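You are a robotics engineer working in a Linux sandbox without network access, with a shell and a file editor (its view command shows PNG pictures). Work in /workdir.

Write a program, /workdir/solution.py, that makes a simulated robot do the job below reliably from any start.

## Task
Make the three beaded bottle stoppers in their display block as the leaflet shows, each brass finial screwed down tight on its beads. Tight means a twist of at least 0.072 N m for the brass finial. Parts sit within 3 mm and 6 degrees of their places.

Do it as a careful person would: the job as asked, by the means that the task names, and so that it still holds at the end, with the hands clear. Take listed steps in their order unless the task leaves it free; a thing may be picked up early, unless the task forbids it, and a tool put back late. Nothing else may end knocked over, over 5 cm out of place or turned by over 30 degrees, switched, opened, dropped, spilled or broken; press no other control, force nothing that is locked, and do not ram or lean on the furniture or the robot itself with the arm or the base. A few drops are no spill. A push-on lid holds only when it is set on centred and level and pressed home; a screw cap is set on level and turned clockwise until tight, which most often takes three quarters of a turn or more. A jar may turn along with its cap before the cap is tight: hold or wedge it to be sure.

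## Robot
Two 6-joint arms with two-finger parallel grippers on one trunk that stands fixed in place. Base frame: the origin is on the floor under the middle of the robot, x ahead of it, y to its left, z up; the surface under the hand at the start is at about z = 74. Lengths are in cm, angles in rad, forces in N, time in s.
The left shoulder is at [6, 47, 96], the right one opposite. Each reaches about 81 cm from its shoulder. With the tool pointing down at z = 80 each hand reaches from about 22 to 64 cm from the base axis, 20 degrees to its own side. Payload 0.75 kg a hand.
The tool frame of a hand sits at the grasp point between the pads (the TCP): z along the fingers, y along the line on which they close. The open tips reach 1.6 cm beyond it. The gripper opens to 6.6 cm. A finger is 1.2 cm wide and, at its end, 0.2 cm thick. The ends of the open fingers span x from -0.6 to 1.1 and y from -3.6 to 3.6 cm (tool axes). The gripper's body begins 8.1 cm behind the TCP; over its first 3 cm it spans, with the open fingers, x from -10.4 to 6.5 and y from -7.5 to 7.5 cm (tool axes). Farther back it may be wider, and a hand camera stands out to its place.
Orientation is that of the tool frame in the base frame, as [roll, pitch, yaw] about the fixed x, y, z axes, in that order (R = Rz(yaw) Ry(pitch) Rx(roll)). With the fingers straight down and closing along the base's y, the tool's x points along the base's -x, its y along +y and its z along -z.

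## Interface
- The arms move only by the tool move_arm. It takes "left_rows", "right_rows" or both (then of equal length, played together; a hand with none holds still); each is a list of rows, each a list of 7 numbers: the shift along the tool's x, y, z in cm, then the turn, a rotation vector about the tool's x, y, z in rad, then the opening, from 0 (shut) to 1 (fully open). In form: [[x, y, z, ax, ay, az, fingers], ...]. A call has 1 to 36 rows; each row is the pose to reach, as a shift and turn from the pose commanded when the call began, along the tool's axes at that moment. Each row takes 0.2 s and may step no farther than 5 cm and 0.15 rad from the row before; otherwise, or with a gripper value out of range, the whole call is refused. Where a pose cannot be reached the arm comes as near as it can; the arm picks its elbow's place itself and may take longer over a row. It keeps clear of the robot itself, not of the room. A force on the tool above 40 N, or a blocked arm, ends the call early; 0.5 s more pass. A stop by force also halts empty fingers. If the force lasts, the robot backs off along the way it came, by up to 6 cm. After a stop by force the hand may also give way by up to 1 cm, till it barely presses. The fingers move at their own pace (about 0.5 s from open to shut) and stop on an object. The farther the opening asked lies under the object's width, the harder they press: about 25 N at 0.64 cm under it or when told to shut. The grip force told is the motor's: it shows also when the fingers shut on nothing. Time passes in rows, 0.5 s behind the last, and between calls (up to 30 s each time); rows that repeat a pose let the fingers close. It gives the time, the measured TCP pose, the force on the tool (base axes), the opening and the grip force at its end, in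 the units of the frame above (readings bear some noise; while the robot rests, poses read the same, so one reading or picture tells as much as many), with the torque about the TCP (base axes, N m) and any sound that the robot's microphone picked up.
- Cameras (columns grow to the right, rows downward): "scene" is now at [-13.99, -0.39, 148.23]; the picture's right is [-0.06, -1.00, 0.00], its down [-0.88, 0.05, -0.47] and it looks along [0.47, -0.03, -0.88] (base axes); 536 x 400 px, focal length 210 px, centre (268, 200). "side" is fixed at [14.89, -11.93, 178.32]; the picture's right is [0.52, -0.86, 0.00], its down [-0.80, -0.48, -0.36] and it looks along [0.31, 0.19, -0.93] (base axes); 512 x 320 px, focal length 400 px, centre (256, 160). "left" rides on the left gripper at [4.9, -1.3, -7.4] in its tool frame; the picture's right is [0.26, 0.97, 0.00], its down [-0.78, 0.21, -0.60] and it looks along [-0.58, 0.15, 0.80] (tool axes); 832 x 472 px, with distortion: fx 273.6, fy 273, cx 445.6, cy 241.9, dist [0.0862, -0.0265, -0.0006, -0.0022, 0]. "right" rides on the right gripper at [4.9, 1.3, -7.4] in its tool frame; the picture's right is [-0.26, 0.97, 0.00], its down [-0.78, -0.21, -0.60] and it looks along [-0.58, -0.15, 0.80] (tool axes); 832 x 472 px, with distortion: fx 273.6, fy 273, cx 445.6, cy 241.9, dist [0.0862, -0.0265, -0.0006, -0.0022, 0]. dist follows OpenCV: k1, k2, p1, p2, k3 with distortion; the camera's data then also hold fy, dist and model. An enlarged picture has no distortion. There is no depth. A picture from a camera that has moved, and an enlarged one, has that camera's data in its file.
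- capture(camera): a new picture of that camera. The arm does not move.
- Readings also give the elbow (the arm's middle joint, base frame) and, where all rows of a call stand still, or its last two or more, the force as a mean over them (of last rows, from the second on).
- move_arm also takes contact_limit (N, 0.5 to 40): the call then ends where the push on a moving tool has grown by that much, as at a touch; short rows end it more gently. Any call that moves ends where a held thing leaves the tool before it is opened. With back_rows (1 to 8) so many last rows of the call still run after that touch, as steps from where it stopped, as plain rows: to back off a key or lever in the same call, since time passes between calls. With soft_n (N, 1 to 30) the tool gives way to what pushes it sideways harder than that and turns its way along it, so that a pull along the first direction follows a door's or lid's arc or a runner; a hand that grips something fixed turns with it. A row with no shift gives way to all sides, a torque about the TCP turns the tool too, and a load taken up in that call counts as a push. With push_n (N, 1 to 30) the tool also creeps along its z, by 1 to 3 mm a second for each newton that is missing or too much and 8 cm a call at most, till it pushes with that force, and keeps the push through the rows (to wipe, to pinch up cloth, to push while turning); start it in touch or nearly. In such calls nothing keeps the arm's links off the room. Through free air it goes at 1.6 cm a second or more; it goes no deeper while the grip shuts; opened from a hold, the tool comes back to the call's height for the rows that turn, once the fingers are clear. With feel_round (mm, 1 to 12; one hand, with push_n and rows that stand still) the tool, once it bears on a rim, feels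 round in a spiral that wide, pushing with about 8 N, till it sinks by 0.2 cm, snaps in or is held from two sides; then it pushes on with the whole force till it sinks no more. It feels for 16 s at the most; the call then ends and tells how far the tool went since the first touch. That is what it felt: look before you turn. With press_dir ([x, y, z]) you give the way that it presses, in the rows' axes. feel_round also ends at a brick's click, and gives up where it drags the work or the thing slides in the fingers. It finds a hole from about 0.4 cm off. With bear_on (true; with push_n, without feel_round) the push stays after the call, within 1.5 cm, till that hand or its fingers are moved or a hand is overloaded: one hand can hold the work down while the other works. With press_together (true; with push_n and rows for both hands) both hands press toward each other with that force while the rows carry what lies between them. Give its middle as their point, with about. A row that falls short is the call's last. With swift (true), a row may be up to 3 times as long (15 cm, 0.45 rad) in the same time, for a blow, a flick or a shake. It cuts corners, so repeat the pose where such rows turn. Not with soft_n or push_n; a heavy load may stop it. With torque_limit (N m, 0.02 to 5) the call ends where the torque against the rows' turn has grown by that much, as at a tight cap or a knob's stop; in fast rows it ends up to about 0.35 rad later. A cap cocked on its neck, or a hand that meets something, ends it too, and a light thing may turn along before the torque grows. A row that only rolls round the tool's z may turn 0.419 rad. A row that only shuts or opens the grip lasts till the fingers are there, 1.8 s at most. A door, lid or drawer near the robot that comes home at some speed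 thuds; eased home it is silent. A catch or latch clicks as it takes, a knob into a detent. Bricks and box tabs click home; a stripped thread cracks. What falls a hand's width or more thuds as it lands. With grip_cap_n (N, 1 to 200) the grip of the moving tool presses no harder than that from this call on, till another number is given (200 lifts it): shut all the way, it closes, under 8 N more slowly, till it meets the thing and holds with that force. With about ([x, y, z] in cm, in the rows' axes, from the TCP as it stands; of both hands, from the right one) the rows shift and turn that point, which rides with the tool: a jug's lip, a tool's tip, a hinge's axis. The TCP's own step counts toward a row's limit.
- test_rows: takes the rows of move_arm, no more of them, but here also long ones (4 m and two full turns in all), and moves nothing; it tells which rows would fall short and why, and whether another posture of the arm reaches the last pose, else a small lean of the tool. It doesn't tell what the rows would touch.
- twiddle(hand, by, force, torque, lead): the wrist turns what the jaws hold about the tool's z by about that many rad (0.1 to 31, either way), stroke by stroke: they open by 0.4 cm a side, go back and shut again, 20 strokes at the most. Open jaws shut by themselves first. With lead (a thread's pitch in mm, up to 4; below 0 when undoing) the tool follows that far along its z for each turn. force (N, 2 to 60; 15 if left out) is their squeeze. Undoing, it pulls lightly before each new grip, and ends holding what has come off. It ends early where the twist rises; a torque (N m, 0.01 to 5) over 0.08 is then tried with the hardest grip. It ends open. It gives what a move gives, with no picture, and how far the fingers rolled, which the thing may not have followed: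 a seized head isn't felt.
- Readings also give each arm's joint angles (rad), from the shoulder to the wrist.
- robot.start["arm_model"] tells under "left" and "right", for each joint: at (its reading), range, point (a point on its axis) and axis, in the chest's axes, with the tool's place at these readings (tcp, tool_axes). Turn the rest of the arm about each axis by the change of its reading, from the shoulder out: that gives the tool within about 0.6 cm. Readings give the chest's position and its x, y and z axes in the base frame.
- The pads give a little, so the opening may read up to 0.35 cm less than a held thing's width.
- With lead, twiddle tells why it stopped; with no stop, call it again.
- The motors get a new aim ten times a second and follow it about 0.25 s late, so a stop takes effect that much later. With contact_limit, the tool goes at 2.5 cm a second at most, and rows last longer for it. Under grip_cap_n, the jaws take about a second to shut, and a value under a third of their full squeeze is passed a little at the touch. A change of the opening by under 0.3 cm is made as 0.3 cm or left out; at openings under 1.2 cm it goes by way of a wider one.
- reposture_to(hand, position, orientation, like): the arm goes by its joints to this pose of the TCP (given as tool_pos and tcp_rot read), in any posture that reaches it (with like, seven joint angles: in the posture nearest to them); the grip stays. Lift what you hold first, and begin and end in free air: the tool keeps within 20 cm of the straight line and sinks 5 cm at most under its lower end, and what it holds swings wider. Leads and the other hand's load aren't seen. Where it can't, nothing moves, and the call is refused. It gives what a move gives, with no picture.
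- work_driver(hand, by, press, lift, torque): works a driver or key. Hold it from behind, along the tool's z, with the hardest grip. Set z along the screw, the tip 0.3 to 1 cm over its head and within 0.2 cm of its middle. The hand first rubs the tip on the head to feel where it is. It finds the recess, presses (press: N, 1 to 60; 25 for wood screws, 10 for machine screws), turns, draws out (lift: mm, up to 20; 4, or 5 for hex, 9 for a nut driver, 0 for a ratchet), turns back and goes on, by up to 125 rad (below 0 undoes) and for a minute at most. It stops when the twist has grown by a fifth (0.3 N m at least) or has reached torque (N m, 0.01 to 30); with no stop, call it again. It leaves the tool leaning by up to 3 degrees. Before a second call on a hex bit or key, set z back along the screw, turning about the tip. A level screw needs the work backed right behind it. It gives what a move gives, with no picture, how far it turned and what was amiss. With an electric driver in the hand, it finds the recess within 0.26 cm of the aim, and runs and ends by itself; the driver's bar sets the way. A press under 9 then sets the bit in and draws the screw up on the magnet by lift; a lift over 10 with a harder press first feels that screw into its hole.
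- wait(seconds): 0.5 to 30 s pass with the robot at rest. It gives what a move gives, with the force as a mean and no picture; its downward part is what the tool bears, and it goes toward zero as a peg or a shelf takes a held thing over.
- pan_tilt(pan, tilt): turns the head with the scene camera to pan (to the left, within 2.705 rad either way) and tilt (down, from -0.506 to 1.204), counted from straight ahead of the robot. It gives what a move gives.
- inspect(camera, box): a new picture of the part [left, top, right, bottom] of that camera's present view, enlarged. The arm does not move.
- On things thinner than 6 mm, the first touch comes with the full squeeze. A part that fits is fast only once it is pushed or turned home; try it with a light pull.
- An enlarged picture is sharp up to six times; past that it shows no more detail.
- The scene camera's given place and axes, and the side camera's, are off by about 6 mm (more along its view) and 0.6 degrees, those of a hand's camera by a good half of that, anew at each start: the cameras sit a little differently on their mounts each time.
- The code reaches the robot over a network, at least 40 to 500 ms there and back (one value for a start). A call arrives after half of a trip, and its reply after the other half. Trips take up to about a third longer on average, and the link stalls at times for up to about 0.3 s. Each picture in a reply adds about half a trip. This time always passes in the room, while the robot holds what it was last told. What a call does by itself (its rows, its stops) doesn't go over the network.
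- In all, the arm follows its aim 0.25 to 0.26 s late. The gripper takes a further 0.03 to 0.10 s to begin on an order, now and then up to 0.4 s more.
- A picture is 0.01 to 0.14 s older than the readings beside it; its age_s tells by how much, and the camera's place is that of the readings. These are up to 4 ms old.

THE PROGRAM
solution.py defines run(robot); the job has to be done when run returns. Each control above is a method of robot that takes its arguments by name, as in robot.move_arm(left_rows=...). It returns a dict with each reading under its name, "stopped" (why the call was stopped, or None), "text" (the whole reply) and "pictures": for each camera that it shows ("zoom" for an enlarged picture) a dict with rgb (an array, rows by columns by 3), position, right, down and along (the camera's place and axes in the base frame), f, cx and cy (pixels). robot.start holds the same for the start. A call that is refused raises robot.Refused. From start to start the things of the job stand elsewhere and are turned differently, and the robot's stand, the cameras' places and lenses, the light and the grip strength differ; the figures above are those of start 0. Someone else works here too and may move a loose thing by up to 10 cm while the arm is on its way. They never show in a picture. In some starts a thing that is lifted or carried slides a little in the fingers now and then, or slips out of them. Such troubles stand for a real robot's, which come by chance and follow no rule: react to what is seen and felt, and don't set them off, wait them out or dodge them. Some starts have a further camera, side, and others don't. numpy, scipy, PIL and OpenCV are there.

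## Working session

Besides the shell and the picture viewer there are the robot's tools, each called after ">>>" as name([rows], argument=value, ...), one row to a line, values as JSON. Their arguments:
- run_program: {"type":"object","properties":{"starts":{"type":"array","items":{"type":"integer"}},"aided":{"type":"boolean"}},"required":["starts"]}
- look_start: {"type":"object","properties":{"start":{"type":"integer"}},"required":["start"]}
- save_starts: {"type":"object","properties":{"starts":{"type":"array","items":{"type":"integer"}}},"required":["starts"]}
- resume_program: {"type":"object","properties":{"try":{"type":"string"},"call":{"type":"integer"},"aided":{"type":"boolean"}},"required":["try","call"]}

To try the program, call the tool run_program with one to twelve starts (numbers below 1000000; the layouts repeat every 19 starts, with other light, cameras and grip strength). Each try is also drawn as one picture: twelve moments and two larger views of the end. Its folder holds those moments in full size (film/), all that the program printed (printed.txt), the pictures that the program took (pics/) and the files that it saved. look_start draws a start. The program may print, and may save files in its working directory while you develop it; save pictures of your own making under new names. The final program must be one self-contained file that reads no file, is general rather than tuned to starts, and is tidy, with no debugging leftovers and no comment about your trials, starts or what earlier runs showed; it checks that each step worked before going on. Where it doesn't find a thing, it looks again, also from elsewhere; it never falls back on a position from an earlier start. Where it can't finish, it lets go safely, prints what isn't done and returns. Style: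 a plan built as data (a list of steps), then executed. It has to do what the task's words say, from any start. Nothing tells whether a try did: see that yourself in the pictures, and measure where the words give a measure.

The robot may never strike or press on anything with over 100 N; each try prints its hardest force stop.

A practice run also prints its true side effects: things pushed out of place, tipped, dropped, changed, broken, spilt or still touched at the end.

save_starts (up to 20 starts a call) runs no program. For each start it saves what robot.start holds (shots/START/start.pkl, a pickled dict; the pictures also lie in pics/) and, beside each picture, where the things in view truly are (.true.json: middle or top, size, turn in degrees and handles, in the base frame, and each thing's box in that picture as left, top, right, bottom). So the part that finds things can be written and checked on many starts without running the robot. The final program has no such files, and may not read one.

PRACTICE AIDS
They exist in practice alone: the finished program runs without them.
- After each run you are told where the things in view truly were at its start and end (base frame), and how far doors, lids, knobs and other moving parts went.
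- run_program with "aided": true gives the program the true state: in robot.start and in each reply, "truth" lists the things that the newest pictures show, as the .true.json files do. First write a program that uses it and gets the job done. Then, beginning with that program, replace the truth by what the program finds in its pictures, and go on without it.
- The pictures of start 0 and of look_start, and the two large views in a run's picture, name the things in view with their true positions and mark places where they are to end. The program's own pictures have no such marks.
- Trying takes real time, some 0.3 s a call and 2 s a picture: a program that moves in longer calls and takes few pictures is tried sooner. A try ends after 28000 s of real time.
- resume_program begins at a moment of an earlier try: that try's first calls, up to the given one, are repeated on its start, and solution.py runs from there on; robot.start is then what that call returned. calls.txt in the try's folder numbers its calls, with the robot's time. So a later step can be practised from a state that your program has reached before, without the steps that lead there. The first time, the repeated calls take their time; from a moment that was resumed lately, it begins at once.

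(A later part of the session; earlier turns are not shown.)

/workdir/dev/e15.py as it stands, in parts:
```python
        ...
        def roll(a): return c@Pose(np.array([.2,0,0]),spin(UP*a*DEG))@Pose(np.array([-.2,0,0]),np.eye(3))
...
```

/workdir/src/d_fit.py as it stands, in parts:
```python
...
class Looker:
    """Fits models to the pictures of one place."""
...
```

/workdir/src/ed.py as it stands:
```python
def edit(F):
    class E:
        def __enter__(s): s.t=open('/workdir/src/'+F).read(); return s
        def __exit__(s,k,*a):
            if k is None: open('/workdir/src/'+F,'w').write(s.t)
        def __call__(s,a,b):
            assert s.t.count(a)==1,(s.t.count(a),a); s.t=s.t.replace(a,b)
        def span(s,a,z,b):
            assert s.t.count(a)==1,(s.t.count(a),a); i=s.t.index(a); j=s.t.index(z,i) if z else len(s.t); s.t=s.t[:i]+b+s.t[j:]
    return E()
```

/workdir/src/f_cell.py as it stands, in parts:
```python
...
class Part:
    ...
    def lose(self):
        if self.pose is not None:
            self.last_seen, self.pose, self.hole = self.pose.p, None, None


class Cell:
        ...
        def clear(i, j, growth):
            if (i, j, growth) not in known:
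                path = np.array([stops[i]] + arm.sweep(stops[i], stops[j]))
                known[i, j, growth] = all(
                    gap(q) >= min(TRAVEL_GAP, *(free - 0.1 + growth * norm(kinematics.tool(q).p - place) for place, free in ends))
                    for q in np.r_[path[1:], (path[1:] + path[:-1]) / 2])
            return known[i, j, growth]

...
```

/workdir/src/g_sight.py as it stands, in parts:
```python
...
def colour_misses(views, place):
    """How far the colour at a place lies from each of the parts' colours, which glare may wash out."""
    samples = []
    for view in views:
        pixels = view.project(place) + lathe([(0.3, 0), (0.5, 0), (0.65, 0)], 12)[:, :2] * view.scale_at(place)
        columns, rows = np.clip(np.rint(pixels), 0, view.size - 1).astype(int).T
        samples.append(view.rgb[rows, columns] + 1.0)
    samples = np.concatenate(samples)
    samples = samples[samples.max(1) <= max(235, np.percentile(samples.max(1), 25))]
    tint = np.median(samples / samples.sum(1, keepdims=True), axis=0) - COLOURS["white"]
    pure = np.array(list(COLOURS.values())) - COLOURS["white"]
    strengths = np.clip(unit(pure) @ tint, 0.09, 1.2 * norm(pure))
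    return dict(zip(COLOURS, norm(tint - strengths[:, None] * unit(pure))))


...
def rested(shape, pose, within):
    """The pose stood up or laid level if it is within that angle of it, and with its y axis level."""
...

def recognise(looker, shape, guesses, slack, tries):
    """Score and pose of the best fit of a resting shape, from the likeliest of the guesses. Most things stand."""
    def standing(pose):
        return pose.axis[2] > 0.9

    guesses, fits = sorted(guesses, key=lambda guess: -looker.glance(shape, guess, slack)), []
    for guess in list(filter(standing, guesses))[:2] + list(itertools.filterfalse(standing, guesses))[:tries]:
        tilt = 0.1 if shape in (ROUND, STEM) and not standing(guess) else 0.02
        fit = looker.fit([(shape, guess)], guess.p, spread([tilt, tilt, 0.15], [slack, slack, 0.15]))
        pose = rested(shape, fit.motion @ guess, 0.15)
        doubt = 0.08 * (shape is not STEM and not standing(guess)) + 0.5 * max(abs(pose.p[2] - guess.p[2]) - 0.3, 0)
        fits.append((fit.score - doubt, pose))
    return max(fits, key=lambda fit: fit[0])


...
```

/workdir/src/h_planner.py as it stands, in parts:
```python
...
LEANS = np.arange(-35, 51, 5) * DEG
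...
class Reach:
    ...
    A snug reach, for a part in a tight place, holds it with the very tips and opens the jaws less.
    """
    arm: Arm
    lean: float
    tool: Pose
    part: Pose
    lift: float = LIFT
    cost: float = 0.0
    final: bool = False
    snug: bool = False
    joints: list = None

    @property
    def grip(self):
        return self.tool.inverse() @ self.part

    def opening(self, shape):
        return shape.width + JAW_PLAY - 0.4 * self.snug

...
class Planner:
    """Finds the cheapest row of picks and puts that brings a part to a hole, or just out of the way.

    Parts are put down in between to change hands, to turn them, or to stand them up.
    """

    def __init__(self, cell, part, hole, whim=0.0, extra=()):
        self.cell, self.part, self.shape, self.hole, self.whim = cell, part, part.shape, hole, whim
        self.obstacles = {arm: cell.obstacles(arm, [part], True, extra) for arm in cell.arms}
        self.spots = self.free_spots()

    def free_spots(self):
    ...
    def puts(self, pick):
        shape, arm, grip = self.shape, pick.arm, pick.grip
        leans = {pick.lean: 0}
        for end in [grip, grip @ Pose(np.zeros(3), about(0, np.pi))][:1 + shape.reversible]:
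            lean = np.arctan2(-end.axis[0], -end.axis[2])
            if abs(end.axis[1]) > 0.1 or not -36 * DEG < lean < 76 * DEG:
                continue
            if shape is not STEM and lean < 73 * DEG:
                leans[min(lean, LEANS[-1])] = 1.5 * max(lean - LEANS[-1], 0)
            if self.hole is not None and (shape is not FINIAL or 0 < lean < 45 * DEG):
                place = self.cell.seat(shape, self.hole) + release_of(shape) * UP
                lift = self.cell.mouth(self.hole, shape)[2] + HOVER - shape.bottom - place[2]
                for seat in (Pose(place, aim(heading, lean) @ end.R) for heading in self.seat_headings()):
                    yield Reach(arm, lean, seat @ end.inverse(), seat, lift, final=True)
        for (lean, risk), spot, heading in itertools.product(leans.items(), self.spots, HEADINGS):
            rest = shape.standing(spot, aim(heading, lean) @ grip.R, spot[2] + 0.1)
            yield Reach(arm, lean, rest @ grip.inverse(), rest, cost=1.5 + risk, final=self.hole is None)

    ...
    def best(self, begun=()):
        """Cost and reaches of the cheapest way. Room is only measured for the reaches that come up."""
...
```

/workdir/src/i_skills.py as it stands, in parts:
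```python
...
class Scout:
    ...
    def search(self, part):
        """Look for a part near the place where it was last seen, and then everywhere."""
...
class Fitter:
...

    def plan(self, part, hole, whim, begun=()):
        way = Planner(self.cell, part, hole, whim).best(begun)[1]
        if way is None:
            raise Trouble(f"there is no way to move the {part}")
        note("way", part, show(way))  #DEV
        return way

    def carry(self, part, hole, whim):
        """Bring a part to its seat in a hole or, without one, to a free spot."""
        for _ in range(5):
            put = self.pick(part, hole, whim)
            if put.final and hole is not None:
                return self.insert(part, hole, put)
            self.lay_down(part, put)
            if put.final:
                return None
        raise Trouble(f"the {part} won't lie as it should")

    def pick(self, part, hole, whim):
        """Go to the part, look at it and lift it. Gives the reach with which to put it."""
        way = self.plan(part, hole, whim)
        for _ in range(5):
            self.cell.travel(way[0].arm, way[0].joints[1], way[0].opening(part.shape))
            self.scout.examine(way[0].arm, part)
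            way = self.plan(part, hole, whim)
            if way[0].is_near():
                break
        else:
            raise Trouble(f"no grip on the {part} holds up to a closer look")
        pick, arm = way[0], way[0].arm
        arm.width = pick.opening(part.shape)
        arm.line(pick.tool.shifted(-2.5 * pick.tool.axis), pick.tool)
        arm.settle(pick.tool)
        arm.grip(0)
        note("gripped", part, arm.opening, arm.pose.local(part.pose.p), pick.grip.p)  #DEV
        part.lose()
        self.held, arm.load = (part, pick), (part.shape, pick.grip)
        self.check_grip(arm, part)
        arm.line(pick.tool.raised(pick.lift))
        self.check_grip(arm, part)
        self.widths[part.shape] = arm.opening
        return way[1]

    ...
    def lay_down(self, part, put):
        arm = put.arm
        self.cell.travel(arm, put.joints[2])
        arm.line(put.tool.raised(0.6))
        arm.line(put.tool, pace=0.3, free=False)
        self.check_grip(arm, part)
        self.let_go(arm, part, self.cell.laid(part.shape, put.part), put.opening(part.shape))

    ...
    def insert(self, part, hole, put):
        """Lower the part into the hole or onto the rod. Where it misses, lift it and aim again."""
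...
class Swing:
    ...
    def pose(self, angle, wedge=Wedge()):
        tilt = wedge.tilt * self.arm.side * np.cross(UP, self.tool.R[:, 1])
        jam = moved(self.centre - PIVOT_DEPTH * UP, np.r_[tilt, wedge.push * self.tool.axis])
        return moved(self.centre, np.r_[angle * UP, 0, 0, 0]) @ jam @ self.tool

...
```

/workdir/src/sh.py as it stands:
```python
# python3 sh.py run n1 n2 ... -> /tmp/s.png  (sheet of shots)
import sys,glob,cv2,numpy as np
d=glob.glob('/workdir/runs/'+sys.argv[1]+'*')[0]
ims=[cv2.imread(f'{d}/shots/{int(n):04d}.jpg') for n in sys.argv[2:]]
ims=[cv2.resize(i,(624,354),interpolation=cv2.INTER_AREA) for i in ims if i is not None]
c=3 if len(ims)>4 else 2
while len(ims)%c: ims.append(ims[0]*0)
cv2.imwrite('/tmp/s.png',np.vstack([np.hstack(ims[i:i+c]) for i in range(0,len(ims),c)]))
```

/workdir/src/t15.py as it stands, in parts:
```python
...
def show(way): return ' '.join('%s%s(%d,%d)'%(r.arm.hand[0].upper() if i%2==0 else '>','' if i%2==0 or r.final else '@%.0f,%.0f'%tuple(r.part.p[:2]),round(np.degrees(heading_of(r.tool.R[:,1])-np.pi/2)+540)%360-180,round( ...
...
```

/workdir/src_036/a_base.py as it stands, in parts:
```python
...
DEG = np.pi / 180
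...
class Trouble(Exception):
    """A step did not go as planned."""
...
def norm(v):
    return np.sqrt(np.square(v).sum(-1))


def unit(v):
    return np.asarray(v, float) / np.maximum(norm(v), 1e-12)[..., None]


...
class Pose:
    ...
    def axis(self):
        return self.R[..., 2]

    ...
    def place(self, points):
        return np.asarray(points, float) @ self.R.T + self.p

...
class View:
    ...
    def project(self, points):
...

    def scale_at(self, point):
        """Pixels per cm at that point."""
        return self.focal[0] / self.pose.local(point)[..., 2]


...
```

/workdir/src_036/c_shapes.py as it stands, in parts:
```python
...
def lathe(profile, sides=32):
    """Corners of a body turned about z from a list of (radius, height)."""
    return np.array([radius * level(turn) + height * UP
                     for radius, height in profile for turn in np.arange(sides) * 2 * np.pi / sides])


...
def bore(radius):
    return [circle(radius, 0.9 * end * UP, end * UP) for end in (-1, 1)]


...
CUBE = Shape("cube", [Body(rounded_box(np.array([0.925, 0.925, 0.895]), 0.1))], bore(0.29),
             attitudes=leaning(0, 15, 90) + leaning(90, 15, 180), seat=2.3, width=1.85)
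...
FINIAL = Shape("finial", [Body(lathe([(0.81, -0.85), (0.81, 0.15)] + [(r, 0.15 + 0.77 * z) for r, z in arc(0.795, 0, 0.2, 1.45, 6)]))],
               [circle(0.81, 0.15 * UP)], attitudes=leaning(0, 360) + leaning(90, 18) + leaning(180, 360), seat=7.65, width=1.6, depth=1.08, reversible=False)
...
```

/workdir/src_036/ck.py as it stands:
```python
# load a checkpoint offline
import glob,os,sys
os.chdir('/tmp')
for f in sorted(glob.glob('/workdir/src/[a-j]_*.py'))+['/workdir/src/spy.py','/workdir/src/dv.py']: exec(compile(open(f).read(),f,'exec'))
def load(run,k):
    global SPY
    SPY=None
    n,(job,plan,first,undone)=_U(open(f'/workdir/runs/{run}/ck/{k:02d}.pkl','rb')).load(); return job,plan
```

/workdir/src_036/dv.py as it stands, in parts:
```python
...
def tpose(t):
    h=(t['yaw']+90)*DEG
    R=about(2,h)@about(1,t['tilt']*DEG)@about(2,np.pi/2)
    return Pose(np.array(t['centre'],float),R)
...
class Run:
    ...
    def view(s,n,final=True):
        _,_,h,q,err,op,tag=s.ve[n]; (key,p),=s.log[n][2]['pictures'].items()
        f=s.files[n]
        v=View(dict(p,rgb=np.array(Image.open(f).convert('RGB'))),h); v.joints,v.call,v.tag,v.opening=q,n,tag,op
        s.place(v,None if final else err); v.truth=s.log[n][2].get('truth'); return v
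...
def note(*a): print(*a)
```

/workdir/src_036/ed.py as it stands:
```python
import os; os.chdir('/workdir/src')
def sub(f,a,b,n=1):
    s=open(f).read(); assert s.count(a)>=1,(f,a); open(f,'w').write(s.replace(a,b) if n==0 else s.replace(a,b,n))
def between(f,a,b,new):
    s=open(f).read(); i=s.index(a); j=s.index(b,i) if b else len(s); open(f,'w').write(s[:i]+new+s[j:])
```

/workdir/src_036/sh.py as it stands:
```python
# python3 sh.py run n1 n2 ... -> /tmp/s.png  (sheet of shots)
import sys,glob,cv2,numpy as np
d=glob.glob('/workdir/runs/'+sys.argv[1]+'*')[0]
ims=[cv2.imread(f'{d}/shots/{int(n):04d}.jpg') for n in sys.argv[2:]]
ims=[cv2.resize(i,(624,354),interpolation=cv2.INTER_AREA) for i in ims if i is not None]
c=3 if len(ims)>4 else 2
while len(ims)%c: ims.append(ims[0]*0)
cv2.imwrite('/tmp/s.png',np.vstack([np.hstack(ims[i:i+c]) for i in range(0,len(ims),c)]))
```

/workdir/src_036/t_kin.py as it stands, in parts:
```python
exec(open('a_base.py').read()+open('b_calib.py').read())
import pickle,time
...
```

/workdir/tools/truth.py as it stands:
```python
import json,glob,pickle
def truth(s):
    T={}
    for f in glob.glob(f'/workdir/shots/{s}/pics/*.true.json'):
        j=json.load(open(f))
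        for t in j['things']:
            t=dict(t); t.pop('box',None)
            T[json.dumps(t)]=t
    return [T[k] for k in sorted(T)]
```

```bash
cd /workdir/src; cat > /tmp/e.py <<'E'
exec(open('/workdir/src/ed.py').read())
with edit('h_planner.py') as e:
    e('''        leans = {pick.lean: 0}
''','''        tips = np.array([-70, 70] if pick.part.axis[2] < -0.5 else [0]) * DEG
        leans = {lean: 0 for lean in pick.lean + tips if LEANS[0] <= lean <= LEANS[-1]}
''')
    e("    final: bool = False\n","    final: bool = False\n    seats: bool = False\n")
    e("seat, lift, final=True)","seat, lift, final=True, seats=True)")
    e("Parts are put down in between to change hands, to turn them, or to stand them up.","Parts are put down in between to change hands, to turn them, to tip them over or to stand them up.")
with edit('i_skills.py') as e:
    e.span("    def plan(self, part, hole, whim, begun=()):","    def pick(self",'''    def plan(self, part, hole, whim, begun=()):
        """The way to the hole or, failing that, to a free spot. A part with neither has to be found anew."""
        for goal in dict.fromkeys([hole, None]):
            way = Planner(self.cell, part, goal, whim).best(begun)[1]
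            if way is not None:
                note("way", part, show(way))  #DEV
                return way
        part.lose()
        raise Trouble(f"there is no way to move the {part}")

    def carry(self, part, hole, whim):
        """Bring a part to its seat in a hole or, without one, to a free spot."""
        for _ in range(5):
            put = self.pick(part, hole, whim)
            if put.seats:
                return self.insert(part, hole, put)
            self.lay_down(part, put)
            if hole is None:
                return None
        raise Trouble(f"the {part} won't lie as it should")

''')
E
python3 /tmp/e.py; cat > t42.py <<'E'
exec(open('/workdir/src/ck.py').read())
job,plan=load('038_start74',17); cell=job.cell
part=[p for p in cell.parts if p.shape is FINIAL and p.hole is None][0]
t=time.time(); c,w=Planner(cell,part,2).best(); print(c,w and show(w),time.time()-t)
E
python3 t42.py; awk '/STEP 8 /,/STEP 9 /' ../runs/038_start66/log.txt | cut -c1-230 | grep -v "  base" | head -70
```

```text
6.4047047979590985 R(45,-20) >@34,-26(60,50) R(60,-35) >@34,11(120,50) R(60,30) >(45,30) 15.418450117111206
 411  683.6 ==== STEP 8 put on the teal cube (left stopper) cpu 136
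 411  683.6 way teal cube L(-98,-15) >(-40,75)
 415  696.7 examine teal cube [(0.79, 'teal cube')] [43.59 38.17 74.65] [-0.04  0.13 -0.16] [-0.99  0.13  0.  ]
 415  696.7 way teal cube L(-8,-15)snug >(-40,75)
 417  711.7 examine teal cube [(0.75, 'teal cube')] [43.75 38.21 74.53] [ 0.16  0.04 -0.12] [-0.99  0.12  0.  ]
 417  711.7 way teal cube L(-7,-15)snug >(-40,75)
 419  723.9 gripped teal cube 1.77 [ 0.04 -0.02  1.41] [ 0.09 -0.    1.43]
 423  730.1    part 0.52 [-5.51 -5.97 -0.17 -0.32  0.13  0.01]
 426  732.0    part 0.53 [-0.4  -0.23 -1.21 -0.11  0.01  0.03]
 427  733.7    above [ 0.06  0.02 -0.03]  | true [46.9, 3.0, 88.0] yaw 140.0 tilt 89 stem [47.0, 3.0, 81.5] yaw -71.0 tilt 0
 428  735.3    lowered [ 0.2  -0.22  1.12] [-0.6, 2.0, 7.6]
 431  736.7    part 0.54 [ 0.27 -0.42 -1.05  0.03  0.03  0.  ]
 432  738.6    above [ 0.07 -0.02  0.07]  | true [47.0, 3.1, 87.9] yaw 140.0 tilt 89 stem [47.0, 2.9, 81.5] yaw -71.0 tilt 0
 433  740.2    lowered [ 0.2  -0.21  1.06] [-3.0, 2.4, 9.6]
 436  741.6    part 0.53 [-0.07  0.32  0.01  0.03 -0.02 -0.04]
 437  743.3    above [-0.03  0.01 -0.08]  | true [47.0, 2.9, 88.1] yaw 140.0 tilt 90 stem [47.0, 2.9, 81.5] yaw -71.0 tilt 0
 438  744.9    lowered [ 0.2  -0.08  1.03] [-2.5, 2.4, 8.4]
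 441  746.3    part 0.53 [-0.33 -0.48 -0.49 -0.09  0.03  0.02]
 442  748.1    above [0.06 0.06 0.01]  | true [47.1, 3.0, 88.0] yaw 140.0 tilt 89 stem [47.0, 2.9, 81.5] yaw -71.0 tilt 0
 443  749.7    lowered [ 0.15 -0.15  1.03] [-1.0, 1.3, 6.9]
 446  751.1    part 0.51 [-0.39 -0.59 -1.12 -0.05  0.01  0.06]
 448  753.9    above [ 0.02 -0.07  0.02]  | true [47.0, 3.2, 87.9] yaw 140.0 tilt 89 stem [47.0, 2.9, 81.5] yaw -71.0 tilt 0
 449  755.5    lowered [ 0.19 -0.14  1.07] [-2.3, 1.4, 7.8]
 450  756.9 TROUBLE put on the teal cube (left stopper) the teal cube won't go down
 451  757.9 way teal cube L(-7,-15)snug >(-60,-15)
 456  767.5 way teal cube L(-60,-15) >(-40,75)
 458  769.7 examine teal cube [(0.75, 'teal cube')] [34.53 26.12 75.77] [ 0.    0.01 -0.23] [-0.5   0.87  0.  ]
 458  769.7 way teal cube L(-60,-20) >(-40,70)
 463  776.8 gripped teal cube 1.77 [ 0.21 -0.02  1.13] [0.22 0.   0.95]
 467  782.9    part 0.61 [-2.25 -0.92  0.49 -0.24  0.24 -0.13]
 471  787.7    above [-0.01 -0.    0.05]  | true [47.0, 2.8, 88.0] yaw 141.0 tilt 89 stem [47.0, 2.9, 81.5] yaw -71.0 tilt 0
 472  789.3    lowered [ 0.17 -0.18  0.98] [-1.9, 3.1, 8.2]
 475  790.6    part 0.68 [ 0.39  0.68 -1.33  0.1  -0.04  0.02]
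 477  793.5    above [-0.01  0.03 -0.03]  | true [47.0, 2.7, 88.1] yaw 141.0 tilt 89 stem [47.0, 2.9, 81.5] yaw -71.0 tilt 0
 478  795.0    lowered [ 0.11 -0.17  0.98] [-1.4, 2.6, 8.8]
 481  796.4    part 0.7 [ 0.12 -0.89 -0.32  0.01  0.05 -0.04]
 482  798.2    above [0.1  0.01 0.02]  | true [46.8, 2.6, 88.0] yaw 141.0 tilt 89 stem [47.0, 2.9, 81.5] yaw -71.0 tilt 0
 483  799.8    lowered [ 0.12 -0.19  0.99] [-2.5, 2.9, 7.5]
 486  801.2    part 0.65 [-0.53 -0.42 -0.45 -0.07  0.08  0.01]
 488  804.0    above [-0.03 -0.02 -0.1 ]  | true [47.1, 2.7, 88.2] yaw 140.0 tilt 89 stem [47.0, 2.9, 81.5] yaw -71.0 tilt 0
 489  805.6    lowered [ 0.26 -0.14  0.95] [-2.0, 3.1, 8.9]
 492  807.0    part 0.61 [-0.48  0.94  0.09  0.01 -0.07  0.01]
 495  810.8    above [-0.02 -0.02  0.04]  | true [46.9, 2.9, 88.0] yaw 140.0 tilt 88 stem [47.0, 2.9, 81.5] yaw -71.0 tilt 0
 496  812.5    lowered [ 0.18 -0.08  0.95] [-1.9, 3.0, 7.9]
 497  813.8 TROUBLE put on the teal cube (left stopper) the teal cube won't go down
 498  814.9 way teal cube L(-60,-20) >(-90,-20)
 504  825.7 way teal cube L(-90,-20) >(-70,70)
 506  828.4 examine teal cube [(0.75, 'teal cube')] [36.19 15.63 75.85] [ 0.14  0.01 -0.15] [ 1.   -0.02  0.  ]
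 506  828.4 way teal cube L(-1,-25) >(-10,65)
 508  836.5 examine teal cube [(0.75, 'teal cube')] [36.2  15.63 75.73] [ 0.01 -0.   -0.11] [-1.   -0.01  0.  ]
 508  836.5 way teal cube L(0,-15) >(-70,75)
 510  839.7 examine teal cube [(0.74, 'teal cube')] [36.29 15.67 75.64] [ 0.09  0.05 -0.09] [ 1. -0.  0.]
 510  839.7 way teal cube L(0,-15)snug >(-40,75)
 512  848.0 gripped teal cube 1.79 [ 0.17 -0.01  1.42] [0.09 0.   1.43]
 517  855.2    part 0.51 [ 1.16  1.44  0.28 -0.    0.02 -0.03]
 518  857.0    above [-0.02 -0.01 -0.  ]  | true [46.7, 3.2, 88.0] yaw 140.0 tilt 2 stem [47.1, 2.9, 81.5] yaw -71.0 tilt 0
 519  858.6    lowered [ 0.22 -0.09  0.98] [-2.6, 1.5, 7.9]
 522  860.1    part 0.51 [ 0.21 -0.16  0.07 -0.01  0.01 -0.03]
 523  861.9    above [-0.02 -0.06 -0.03]  | true [46.6, 3.3, 88.0] yaw 140.0 tilt 2 stem [47.1, 2.9, 81.5] yaw -71.0 tilt 0
 524  863.5    lowered [ 0.17 -0.16  1.  ] [-2.2, 2.5, 6.2]
 527  864.9    part 0.53 [-0.11 -0.2   0.27  0.01 -0.02  0.01]
 528  866.7    above [ 0.05  0.03 -0.08]  | true [46.4, 3.1, 88.1] yaw 140.0 tilt 2 stem [47.0, 2.9, 81.5] yaw -71.0 tilt 0
 529  868.3    lowered [ 0.08 -0.26  0.97] [-2.4, 2.4, 7.4]
 532  869.6    part 0.54 [-0.01  0.21  0.2  -0.03  0.02 -0.01]
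 535  873.4    above [-0.08 -0.02  0.06]  | true [46.7, 3.2, 87.9] yaw 140.0 tilt 2 stem [47.1, 2.9, 81.5] yaw -71.0 tilt 0
 536  875.0    lowered [ 0.26 -0.08  0.97] [-1.5, 2.6, 7.1]
 539  876.4    part 0.53 [-0.58  0.22 -0.59  0.01  0.01  0.01]
 541  879.1    above [-0.02 -0.05 -0.04]  | true [46.5, 3.4, 88.0] yaw 140.0 tilt 2 stem [47.1, 2.9, 81.5] yaw -71.0 tilt 0
 542  880.7    lowered [ 0.25 -0.22  0.99] [-1.5, 1.9, 7.6]
 543  882.1 TROUBLE put on the teal cube (left stopper) the teal cube won't go down
```

```bash
cd /workdir/src; grep "teal cube (" ../runs/038_start66/log.txt | head -1; python3 sh.py 038_start66 415 417 458 506 421 422; awk '/STEP 8 /,/STEP 9 /' ../runs/038_start66/log.txt | cut -c1-200 | grep -v "  base\|  part" | tail -14; python3 -c "
import sys; sys.path.insert(0,'/workdir/dev'); sys.path.insert(0,'/workdir/tools')
from truth import truth
for s in range(19): print(s,[(t['name'].split()[0][:2]+t['name'].split()[1][:3],t['tilt']) for t in truth(s) if t['tilt']>5 and 'stem' not in t['name'] and 'leaf' not in t['name']])"
```

```text
  84  104.8    teal cube (array([43.63, 38.04, 74.81]), array([0.14, 0.99, 0.  ]))
 541  879.1    above [-0.02 -0.05 -0.04]  | true [46.5, 3.4, 88.0] yaw 140.0 tilt 2 stem [47.1, 2.9, 81.5] yaw -71.0 tilt 0
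 542  880.7    lowered [ 0.25 -0.22  0.99] [-1.5, 1.9, 7.6]
 543  882.1 TROUBLE put on the teal cube (left stopper) the teal cube won't go down
 544  883.1 way teal cube L(0,-15)snug >(-15,-15)
 550  893.7 way teal cube L(-15,-20) >(-40,70)
 552  895.3 examine teal cube [(0.76, 'teal cube')] [34.41 25.96 75.82] [-0.11 -0.15 -0.17] [ 0.97 -0.26  0.  ]
 552  895.3 way teal cube L(-15,-25) >(-40,65)
 557  902.4 gripped teal cube 1.82 [ 0.29 -0.31  1.12] [0.22 0.   0.95]
 563  911.5    above [ 0.06 -0.01  0.04]  | true [47.0, 2.8, 88.0] yaw 140.0 tilt 6 stem [47.0, 2.9, 81.5] yaw -71.0 tilt 0
 564  913.0    lowered [ 0.01 -0.02 -0.05] [-0.7, 0.7, 2.0]
 566  913.0    miss [-0.1  -0.05 -0.91]  | true [47.0, 2.8, 86.7] yaw 140.0 tilt 6 stem [47.0, 2.9, 81.5] yaw -71.0 tilt 0
 567  915.7    lowered [-0.02  0.02 -0.09] [1.8, -0.8, 1.0]
 571  918.3    confirm 0.68 [-0.05 -0.04  0.09]  | true [46.9, 3.0, 81.7] yaw 139.0 tilt 0 stem [46.9, 3.0, 81.5] yaw -73.0 tilt 0
 571  918.3 ==== STEP 9 put on the white round (left stopper) cpu 184
0 [('picub', 90), ('whbar', 90)]
1 [('blrou', 125)]
2 []
3 []
4 [('whbar', 180), ('whrou', 180)]
5 []
6 [('pucub', 90)]
7 [('tebar', 90)]
8 [('tebar', 90)]
9 [('tecub', 90), ('whbar', 90)]
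10 []
11 []
12 [('tecub', 90)]
13 []
14 []
15 []
16 []
17 [('brfin', 88)]
18 [('tecub', 90)][ WARN:0@0.035] global loadsave.cpp:275 findDecoder imread_('/workdir/runs/038_start66/shots/0421.jpg'): can't open/read file: check file path/integrity
```

View /tmp/s.png

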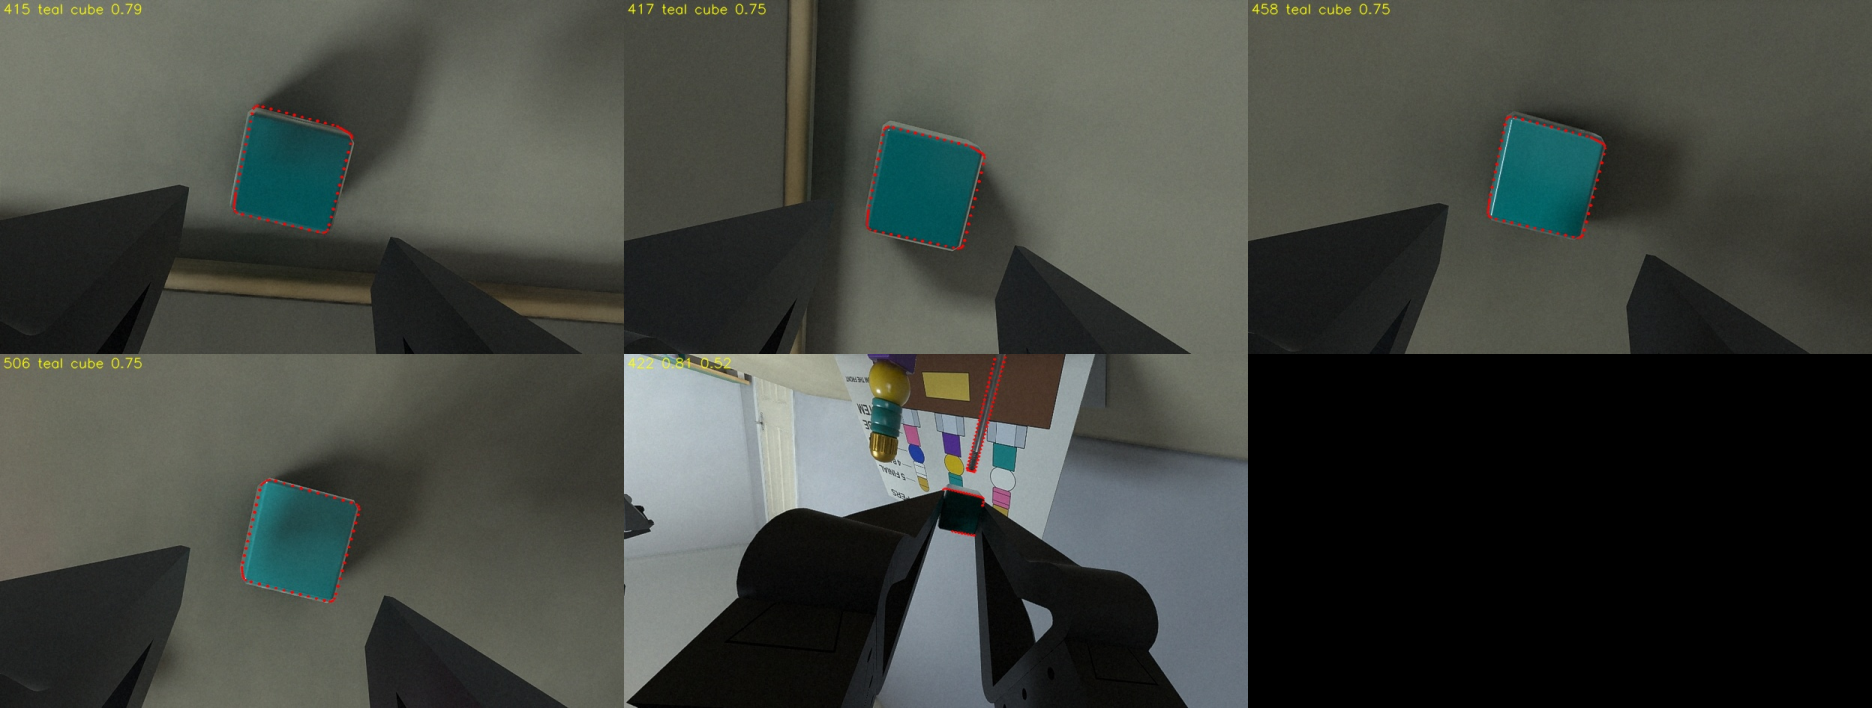

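```bash
cd /workdir/runs; grep -h " way " 03[678]_*/log.txt | grep -E ",(5[5-9]|6[05]|7[05])\)|@[0-9,-]*\([0-9-]*,50\)" | cut -c1-120 | head -24; echo; grep -B14 -A6 "TROUBLE" 038_start65/log.txt | cut -c1-190 | grep -v "  base\|  part"
```

```text
 398  638.0 way steel stem R(0,-25) >(15,65)
 701 1154.1 way steel stem R(-1,-15) >(30,75)
 722 1187.7 way pink cube L(-142,-15) >(-30,75)
 725 1199.5 way pink cube L(-139,-15) >(-30,75)
 731 1208.4 way pink cube L(-139,-15) >(-30,75)
 733 1210.9 way pink cube L(-139,-20) >(-30,70)
 739 1219.7 way pink cube L(-139,-20) >(-30,70)
 741 1222.0 way pink cube L(-139,-15) >(-30,75)
 747 1231.3 way pink cube L(-139,-15) >(-30,75)
 749 1233.2 way pink cube L(-140,-15) >(-30,75)
 755 1243.5 way pink cube L(-140,-15) >(-30,75)
 757 1245.8 way pink cube L(128,-35) >(-30,55)
 758 1252.1 way pink cube L(128,-15) >(-30,75)
 760 1259.4 way pink cube L(130,-15) >(-30,75)
 339  691.9 way steel stem R(1,25) >@34,4(60,25) L(60,-20) >(-30,70)
 680 1397.9 way blue round L(-20,-10) >(-30,70)
  80  101.4 way steel stem R(-1,-20) >(30,70)
 575  880.7 way steel stem R(-1,10) >@37,-22(45,10) R(45,-35) >(15,57)
 585  898.6 way steel stem R(45,-35) >(15,57)
1066 1596.3 way steel stem R(-1,15) >@38,-9(45,15) R(45,-20) >(30,70)
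1076 1616.3 way steel stem R(45,-20) >(30,70)
  80   95.9 way steel stem R(1,-20) >(15,70)
  82  129.2 way steel stem R(0,-20) >(15,70)
 174  269.2 way steel stem R(0,-20) >(15,70)

 444  730.6    confirm 0.67 [-0.01 -0.14 -0.08]  | true [51.9, 7.8, 81.5] yaw -76.0 tilt 0
 444  730.6 ==== STEP 8 put on the teal cube (left stopper) cpu 152
 444  730.6 way teal cube L(51,30) >(-44,30)
 449  748.5 examine teal cube [(0.8, 'teal cube')] [47.21 18.6  75.77] [-0.    0.01  0.05] [-0.78  0.62  0.  ]
 449  748.5 way teal cube L(-38,-15) >(-44,75)
 451  755.2 examine teal cube [(0.85, 'teal cube')] [47.29 18.6  75.55] [ 0.08  0.   -0.22] [0. 0. 1.]
 451  755.2 way teal cube L(50,30) >(-44,30)
 453  761.5 examine teal cube [(0.8, 'teal cube')] [47.21 18.59 75.75] [-0.08 -0.01  0.2 ] [-0.78  0.63  0.  ]
 453  761.5 way teal cube L(-39,-15) >(-44,75)
 455  768.1 examine teal cube [(0.85, 'teal cube')] [47.27 18.6  75.57] [ 0.05  0.01 -0.18] [0. 0. 1.]
 455  768.1 way teal cube L(50,30) >(-44,30)
 457  774.2 examine teal cube [(0.8, 'teal cube')] [47.22 18.58 75.78] [-0.04 -0.02  0.22] [-0.77  0.64  0.  ]
 457  774.2 way teal cube L(140,-25) >(-44,65)
 457  774.2 TROUBLE put on the teal cube (left stopper) no grip on the teal cube holds up to a closer look
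 457  774.2 way teal cube L(-40,-15) >(-44,75)
 459  782.8 examine teal cube [(0.86, 'teal cube')] [47.27 18.62 75.51] [ 0.04  0.04 -0.27] [0. 0. 1.]
 459  782.8 way teal cube L(50,30) >(-74,30)
 461  789.2 examine teal cube [(0.8, 'teal cube')] [47.2  18.6  75.76] [-0.07 -0.01  0.25] [-0.77  0.64  0.  ]
 461  789.2 way teal cube L(140,-25) >(-44,65)
 464  796.8 examine teal cube [(0.83, 'teal cube')] [47.2  18.61 75.69] [ 0.    0.01 -0.07] [0. 0. 1.]
```

```bash
cd /workdir/runs; grep -B5 -A22 "TROUBLE" 038_start63/log.txt | cut -c1-170 | grep -v "  base\|  part\|stem?"; echo; grep -B6 -A5 "TROUBLE" 038_start60/log.txt | cut -c1-200 | grep -v "  base\|  part"; grep "  front" 038_start60/log.txt
```

```text
 575 1018.1    confirm 0.68 [-0.03 -0.05 -0.07]  | true [57.2, 2.8, 81.5] yaw -76.0 tilt 0
 575 1018.1 ==== STEP 8 put on the teal cube (left stopper) cpu 163
 575 1018.1 way teal cube L(-59,35) >(-46,35)
 580 1034.9 examine teal cube [(0.29, 'teal cube')] [35.39 35.84 76.12] [0.24 0.24 0.22] [0. 0. 1.]
 580 1034.9 TROUBLE put on the teal cube (left stopper) the teal cube is not where it was
 592 1055.5 spot? [41.5  29.5  76.08] 0.91 ['teal'] {'barrel': 0.3, 'cube': 0.59}
 592 1055.5 way teal cube L(-75,30) >(-46,30)
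 594 1062.5 examine teal cube [(0.79, 'teal cube')] [41.49 29.36 75.93] [ 0.01  0.02 -0.09] [0. 0. 1.]
 594 1062.5 way teal cube L(-73,30) >(-46,30)
 599 1071.0 gripped teal cube 1.82 [ 0.2  -0.27  1.1 ] [ 0.22 -0.    0.95]
 608 1084.9    above [ 0.02  0.03 -0.04]  | true [57.2, 2.8, 88.0] yaw 133.0 tilt 2 stem [57.2, 2.8, 81.5] yaw -76.0 tilt 0
 609 1086.7    lowered [-0.1   0.05  0.  ] [0.1, -1.4, 2.5]
 611 1086.7    miss [-0.07 -0.01 -0.9 ]  | true [57.1, 2.9, 86.7] yaw 133.0 tilt 2 stem [57.2, 2.8, 81.5] yaw -76.0 tilt 0
 612 1090.2    lowered [ 0.12 -0.15  0.56] [-1.6, 1.2, 1.7]
 617 1096.1    above [-0.09 -0.05  0.01]  | true [57.3, 3.0, 87.9] yaw 133.0 tilt 1 stem [57.2, 2.9, 81.5] yaw -77.0 tilt 0
 618 1097.9    lowered [-0.1   0.1  -0.15] [0.3, -1.0, 1.0]
 620 1097.9    miss [-0.02  0.   -1.1 ]  | true [57.1, 3.0, 86.5] yaw 132.0 tilt 1 stem [57.1, 2.9, 81.5] yaw -77.0 tilt 1
 621 1101.5    lowered [-0.01  0.05  0.17] [-0.1, -0.7, 1.4]

 309  516.5    turn cube 0.77 0
 309  516.5    watch gap 0.24 followed -0 [ 0.25 -0.06  0.24]  | true [52.1, 1.0, 87.2] yaw -168.0 tilt 0 stem [52.1, 1.0, 81.5] yaw -54.0 tilt 0
 309  516.5      change [-0.1  -0.01 -0.05] 0.75
 309  516.5   stroke 98 stage 1 left 1260
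 312  520.2 TROUBLE screw down the brass finial (middle stopper) the left hand does not get to its place
 314  522.4 swings [('l', 52, -30), ('l', 75, 0), ('l', 22, -60), ('l', 60, -37), ('l', 75, -7), ('l', 30, -68), ('l', 22, -15), ('l', 30, -15), ('r', 15, -37), ('r', 45, -7), ('r', 30, -45), ('r', 60
 317  526.6    turn collar 0.63 60
 317  526.6    turn cube 0.71 3
 430  696.9   front -77 -171 9
 440  707.2   front -87 -176 4
 699 1166.1   front -57 -120 150
 709 1182.6   front -63 113 23
 719 1194.0   front -146 5 5
 729 1203.7   front 150 177 177
 739 1220.4   front 81 -40 50
 748 1232.3   front 28 -100 170
1018 1722.5   front -14 109 19
1029 1734.0   front -94 0 0
```

```bash
cd /workdir/src; python3 sh.py 038_start65 449 451 453; grep -h " examine " ../runs/03[678]_*/log.txt | python3 -c "
import sys,re,collections,numpy as np
D=collections.defaultdict(list)
for l in sys.stdin:
    m=re.search(r'examine (\w+ \w+) (\[\(.*?\)\])',l); L=eval(m[2]); D[m[1]].append(max(L)[0])
for k,v in D.items(): print(k,len(v),np.sort(v)[:5],np.median(v))"
```

```text
steel stem 57 [0.53 0.53 0.54 0.54 0.54] 0.65
purple cube 19 [0.63 0.67 0.74 0.75 0.77] 0.79
yellow round 16 [0.78 0.79 0.79 0.79 0.79] 0.805
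teal barrel 20 [0.47 0.58 0.6  0.7  0.71] 0.755
brass finial 49 [0.52 0.56 0.6  0.63 0.66] 0.78
teal cube 39 [0.29 0.7  0.71 0.71 0.72] 0.79
white round 17 [0.66 0.7  0.77 0.77 0.8 ] 0.81
pink barrel 16 [0.7  0.76 0.77 0.77 0.79] 0.79
pink cube 24 [0.69 0.72 0.72 0.72 0.72] 0.795
blue round 19 [0.5  0.52 0.54 0.59 0.66] 0.76
white barrel 13 [0.63 0.65 0.66 0.69 0.75] 0.76
```

View /tmp/s.png

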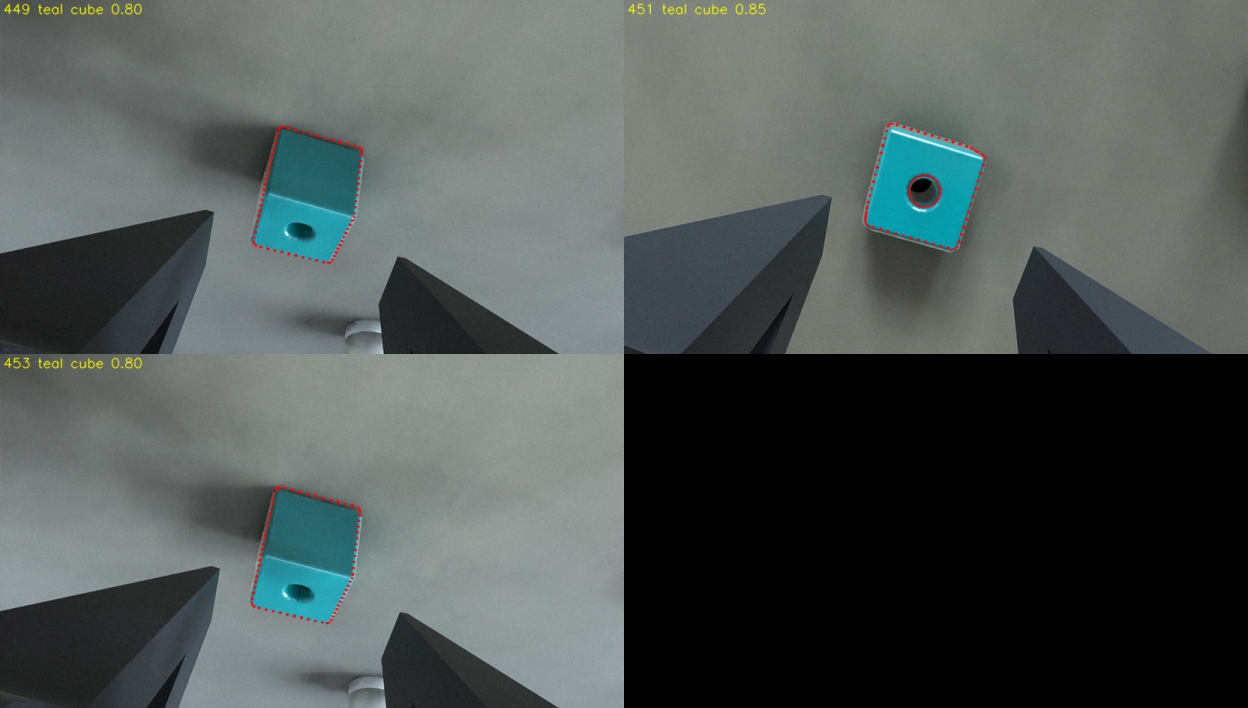

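```bash
cd /workdir/src; cat > /tmp/e.py <<'E'
exec(open('/workdir/src/ed.py').read())
with edit('a_base.py') as e:
    e('''    def scale_at(self, point):''','''    def sample(self, pixels):
        columns, rows = np.clip(np.rint(pixels), 0, self.size - 1).astype(int).T
        return self.rgb[rows, columns] + 1.0

    def scale_at(self, point):''')
with edit('g_sight.py') as e:
    e.span("    samples = []\n    for view in views:","    samples = samples[samples.max(1)",'''    rings = lathe([(0.3, 0), (0.5, 0), (0.65, 0)], 12)[:, :2]
    samples = np.concatenate([view.sample(view.project(place) + rings * view.scale_at(place)) for view in views])
''')
    e('''def recognise(''','''def find_bore(view, pose, before):
    """A cube's pose with its z through the face that shows the bore.

    If none shows it, it is in a face that is turned away, most likely along the axis that it had before.
    """
    def mark(axes):
        facing = axes[:, 2] @ unit(view.pose.p - pose.p)
        face = Pose(pose.p + CUBE.top * np.sign(facing) * axes[:, 2], axes)
        inner, outer = (np.log(view.sample(view.project(face.place(lathe([(radius, 0) for radius in radii])))) + 15)
                        for radii in ((0.08, 0.16, 0.24), (0.55, 0.65)))
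        MARKS.append((round(facing, 2), round(np.percentile(norm(inner - np.median(outer, axis=0)), 70), 2)))  #DEV
        if abs(facing) < 0.3:
            return 0.2 + 0.02 * abs(axes[:, 2] @ before)
        return np.percentile(norm(inner - np.median(outer, axis=0)), 70)

    return rested(CUBE, Pose(pose.p, max((np.roll(pose.R, turn, axis=1) for turn in range(3)), key=mark)), 0.15)
MARKS = []  #DEV


def recognise(''')
E
python3 /tmp/e.py; cat > t43.py <<'E'
exec(open('/workdir/src/ck.py').read())
import re
yes,no=[],[]
for d in sorted(glob.glob('/workdir/runs/03[68]_*')):
    run=d.split('/')[-1]; R=Run(run)
    for l in open(d+'/log.txt'):
        m=re.match(r'\s*(\d+)\s+\S+ examine (\w+ cube) \[\((0\.[4-9]).*\)\] \[(.*?)\] \[',l)
        if not m: continue
        v=R.view(int(m[1])); place=np.array(m[4].split(),float); t=[t for t in v.truth if m[2] in t['name']][0]
        lk=Looker([v],place,CUBE.radius+.8); s,pose=recognise(lk,CUBE,[Pose(place,a) for a in CUBE.attitudes],.3,4)
        MARKS.clear(); p=find_bore(v,pose,np.zeros(3)); ax=tpose(t).axis
        for k in range(3):
            a=np.roll(pose.R,k,axis=1)[:,2]
            if abs(MARKS[k][0])>.3: (yes if abs(a@ax)>.8 else no).append((MARKS[k][1],MARKS[k][0],run[-2:],m[1]))
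        if abs(p.axis@ax)<.9: print(run,m[1],'wrong',t['tilt'],MARKS,abs(pose.axis@ax)>.9)
print(len(yes),sorted(yes)[:6]); print(len(no),sorted(no)[-6:])
E
python3 t43.py;  grep "  *way brass" ../runs/038_start74/log.txt | cut -c1-120
```

```text
036_start57 749 wrong 90 [(0.11, 0.04), (-0.1, 0.23), (-0.99, 0.03)] False
036_start57 757 wrong 90 [(0.11, 0.2), (-0.09, 0.16), (-0.99, 0.03)] False
036_start69 461 wrong 90 [(-0.08, 0.14), (-0.12, 0.44), (-0.99, 0.28)] True
036_start69 554 wrong 90 [(-0.11, 0.12), (-0.06, 0.14), (-0.99, 0.11)] False
038_start63 111 wrong 90 [(-0.14, 0.18), (-0.11, 0.07), (-0.98, 0.03)] False
038_start66 458 wrong 90 [(-0.08, 0.09), (0.1, 0.15), (-0.99, 0.17)] False
038_start66 506 wrong 90 [(-0.1, 0.12), (0.03, 0.09), (-0.99, 0.14)] False
038_start66 508 wrong 90 [(0.06, 0.16), (-0.09, 0.11), (-0.99, 0.07)] False
038_start66 510 wrong 90 [(-0.11, 0.13), (-0.1, 0.14), (-0.99, 0.12)] False
038_start66 552 wrong 90 [(-0.02, 0.11), (-0.07, 0.08), (-1.0, 0.12)] False
56 [(0.74, 0.93, '69', '129'), (0.88, 0.66, '66', '828'), (0.96, 0.76, '69', '83'), (0.98, 0.6, '61', '634'), (0.98, 0.62, '58', '677'), (1.06, -0.81, '66', '199')]
76 [(0.17, -0.99, '66', '458'), (0.17, -0.99, '69', '510'), (0.17, 0.83, '57', '418'), (0.19, -0.99, '66', '415'), (0.25, 0.93, '59', '100'), (0.28, -0.99, '69', '461')]
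  84  118.6 way brass finial R(96,30)snug >(60,30)
  87  154.9 way brass finial R(93,30) >(60,30)
 203  340.7 way brass finial R(120,30) >(45,30)
 205  367.1 way brass finial R(120,30) >(45,30)
 521  926.6 way brass finial L(-120,-35) >@34,-13(-105,50) L(-60,30) >(-45,30)
 523  962.0 way brass finial L(-120,-35) >@34,-13(-105,50) L(-60,30) >(-45,30)
 535  995.9 way brass finial L(-60,30) >(-45,30)
 537 1001.3 way brass finial L(-60,30) >(-45,30)
```

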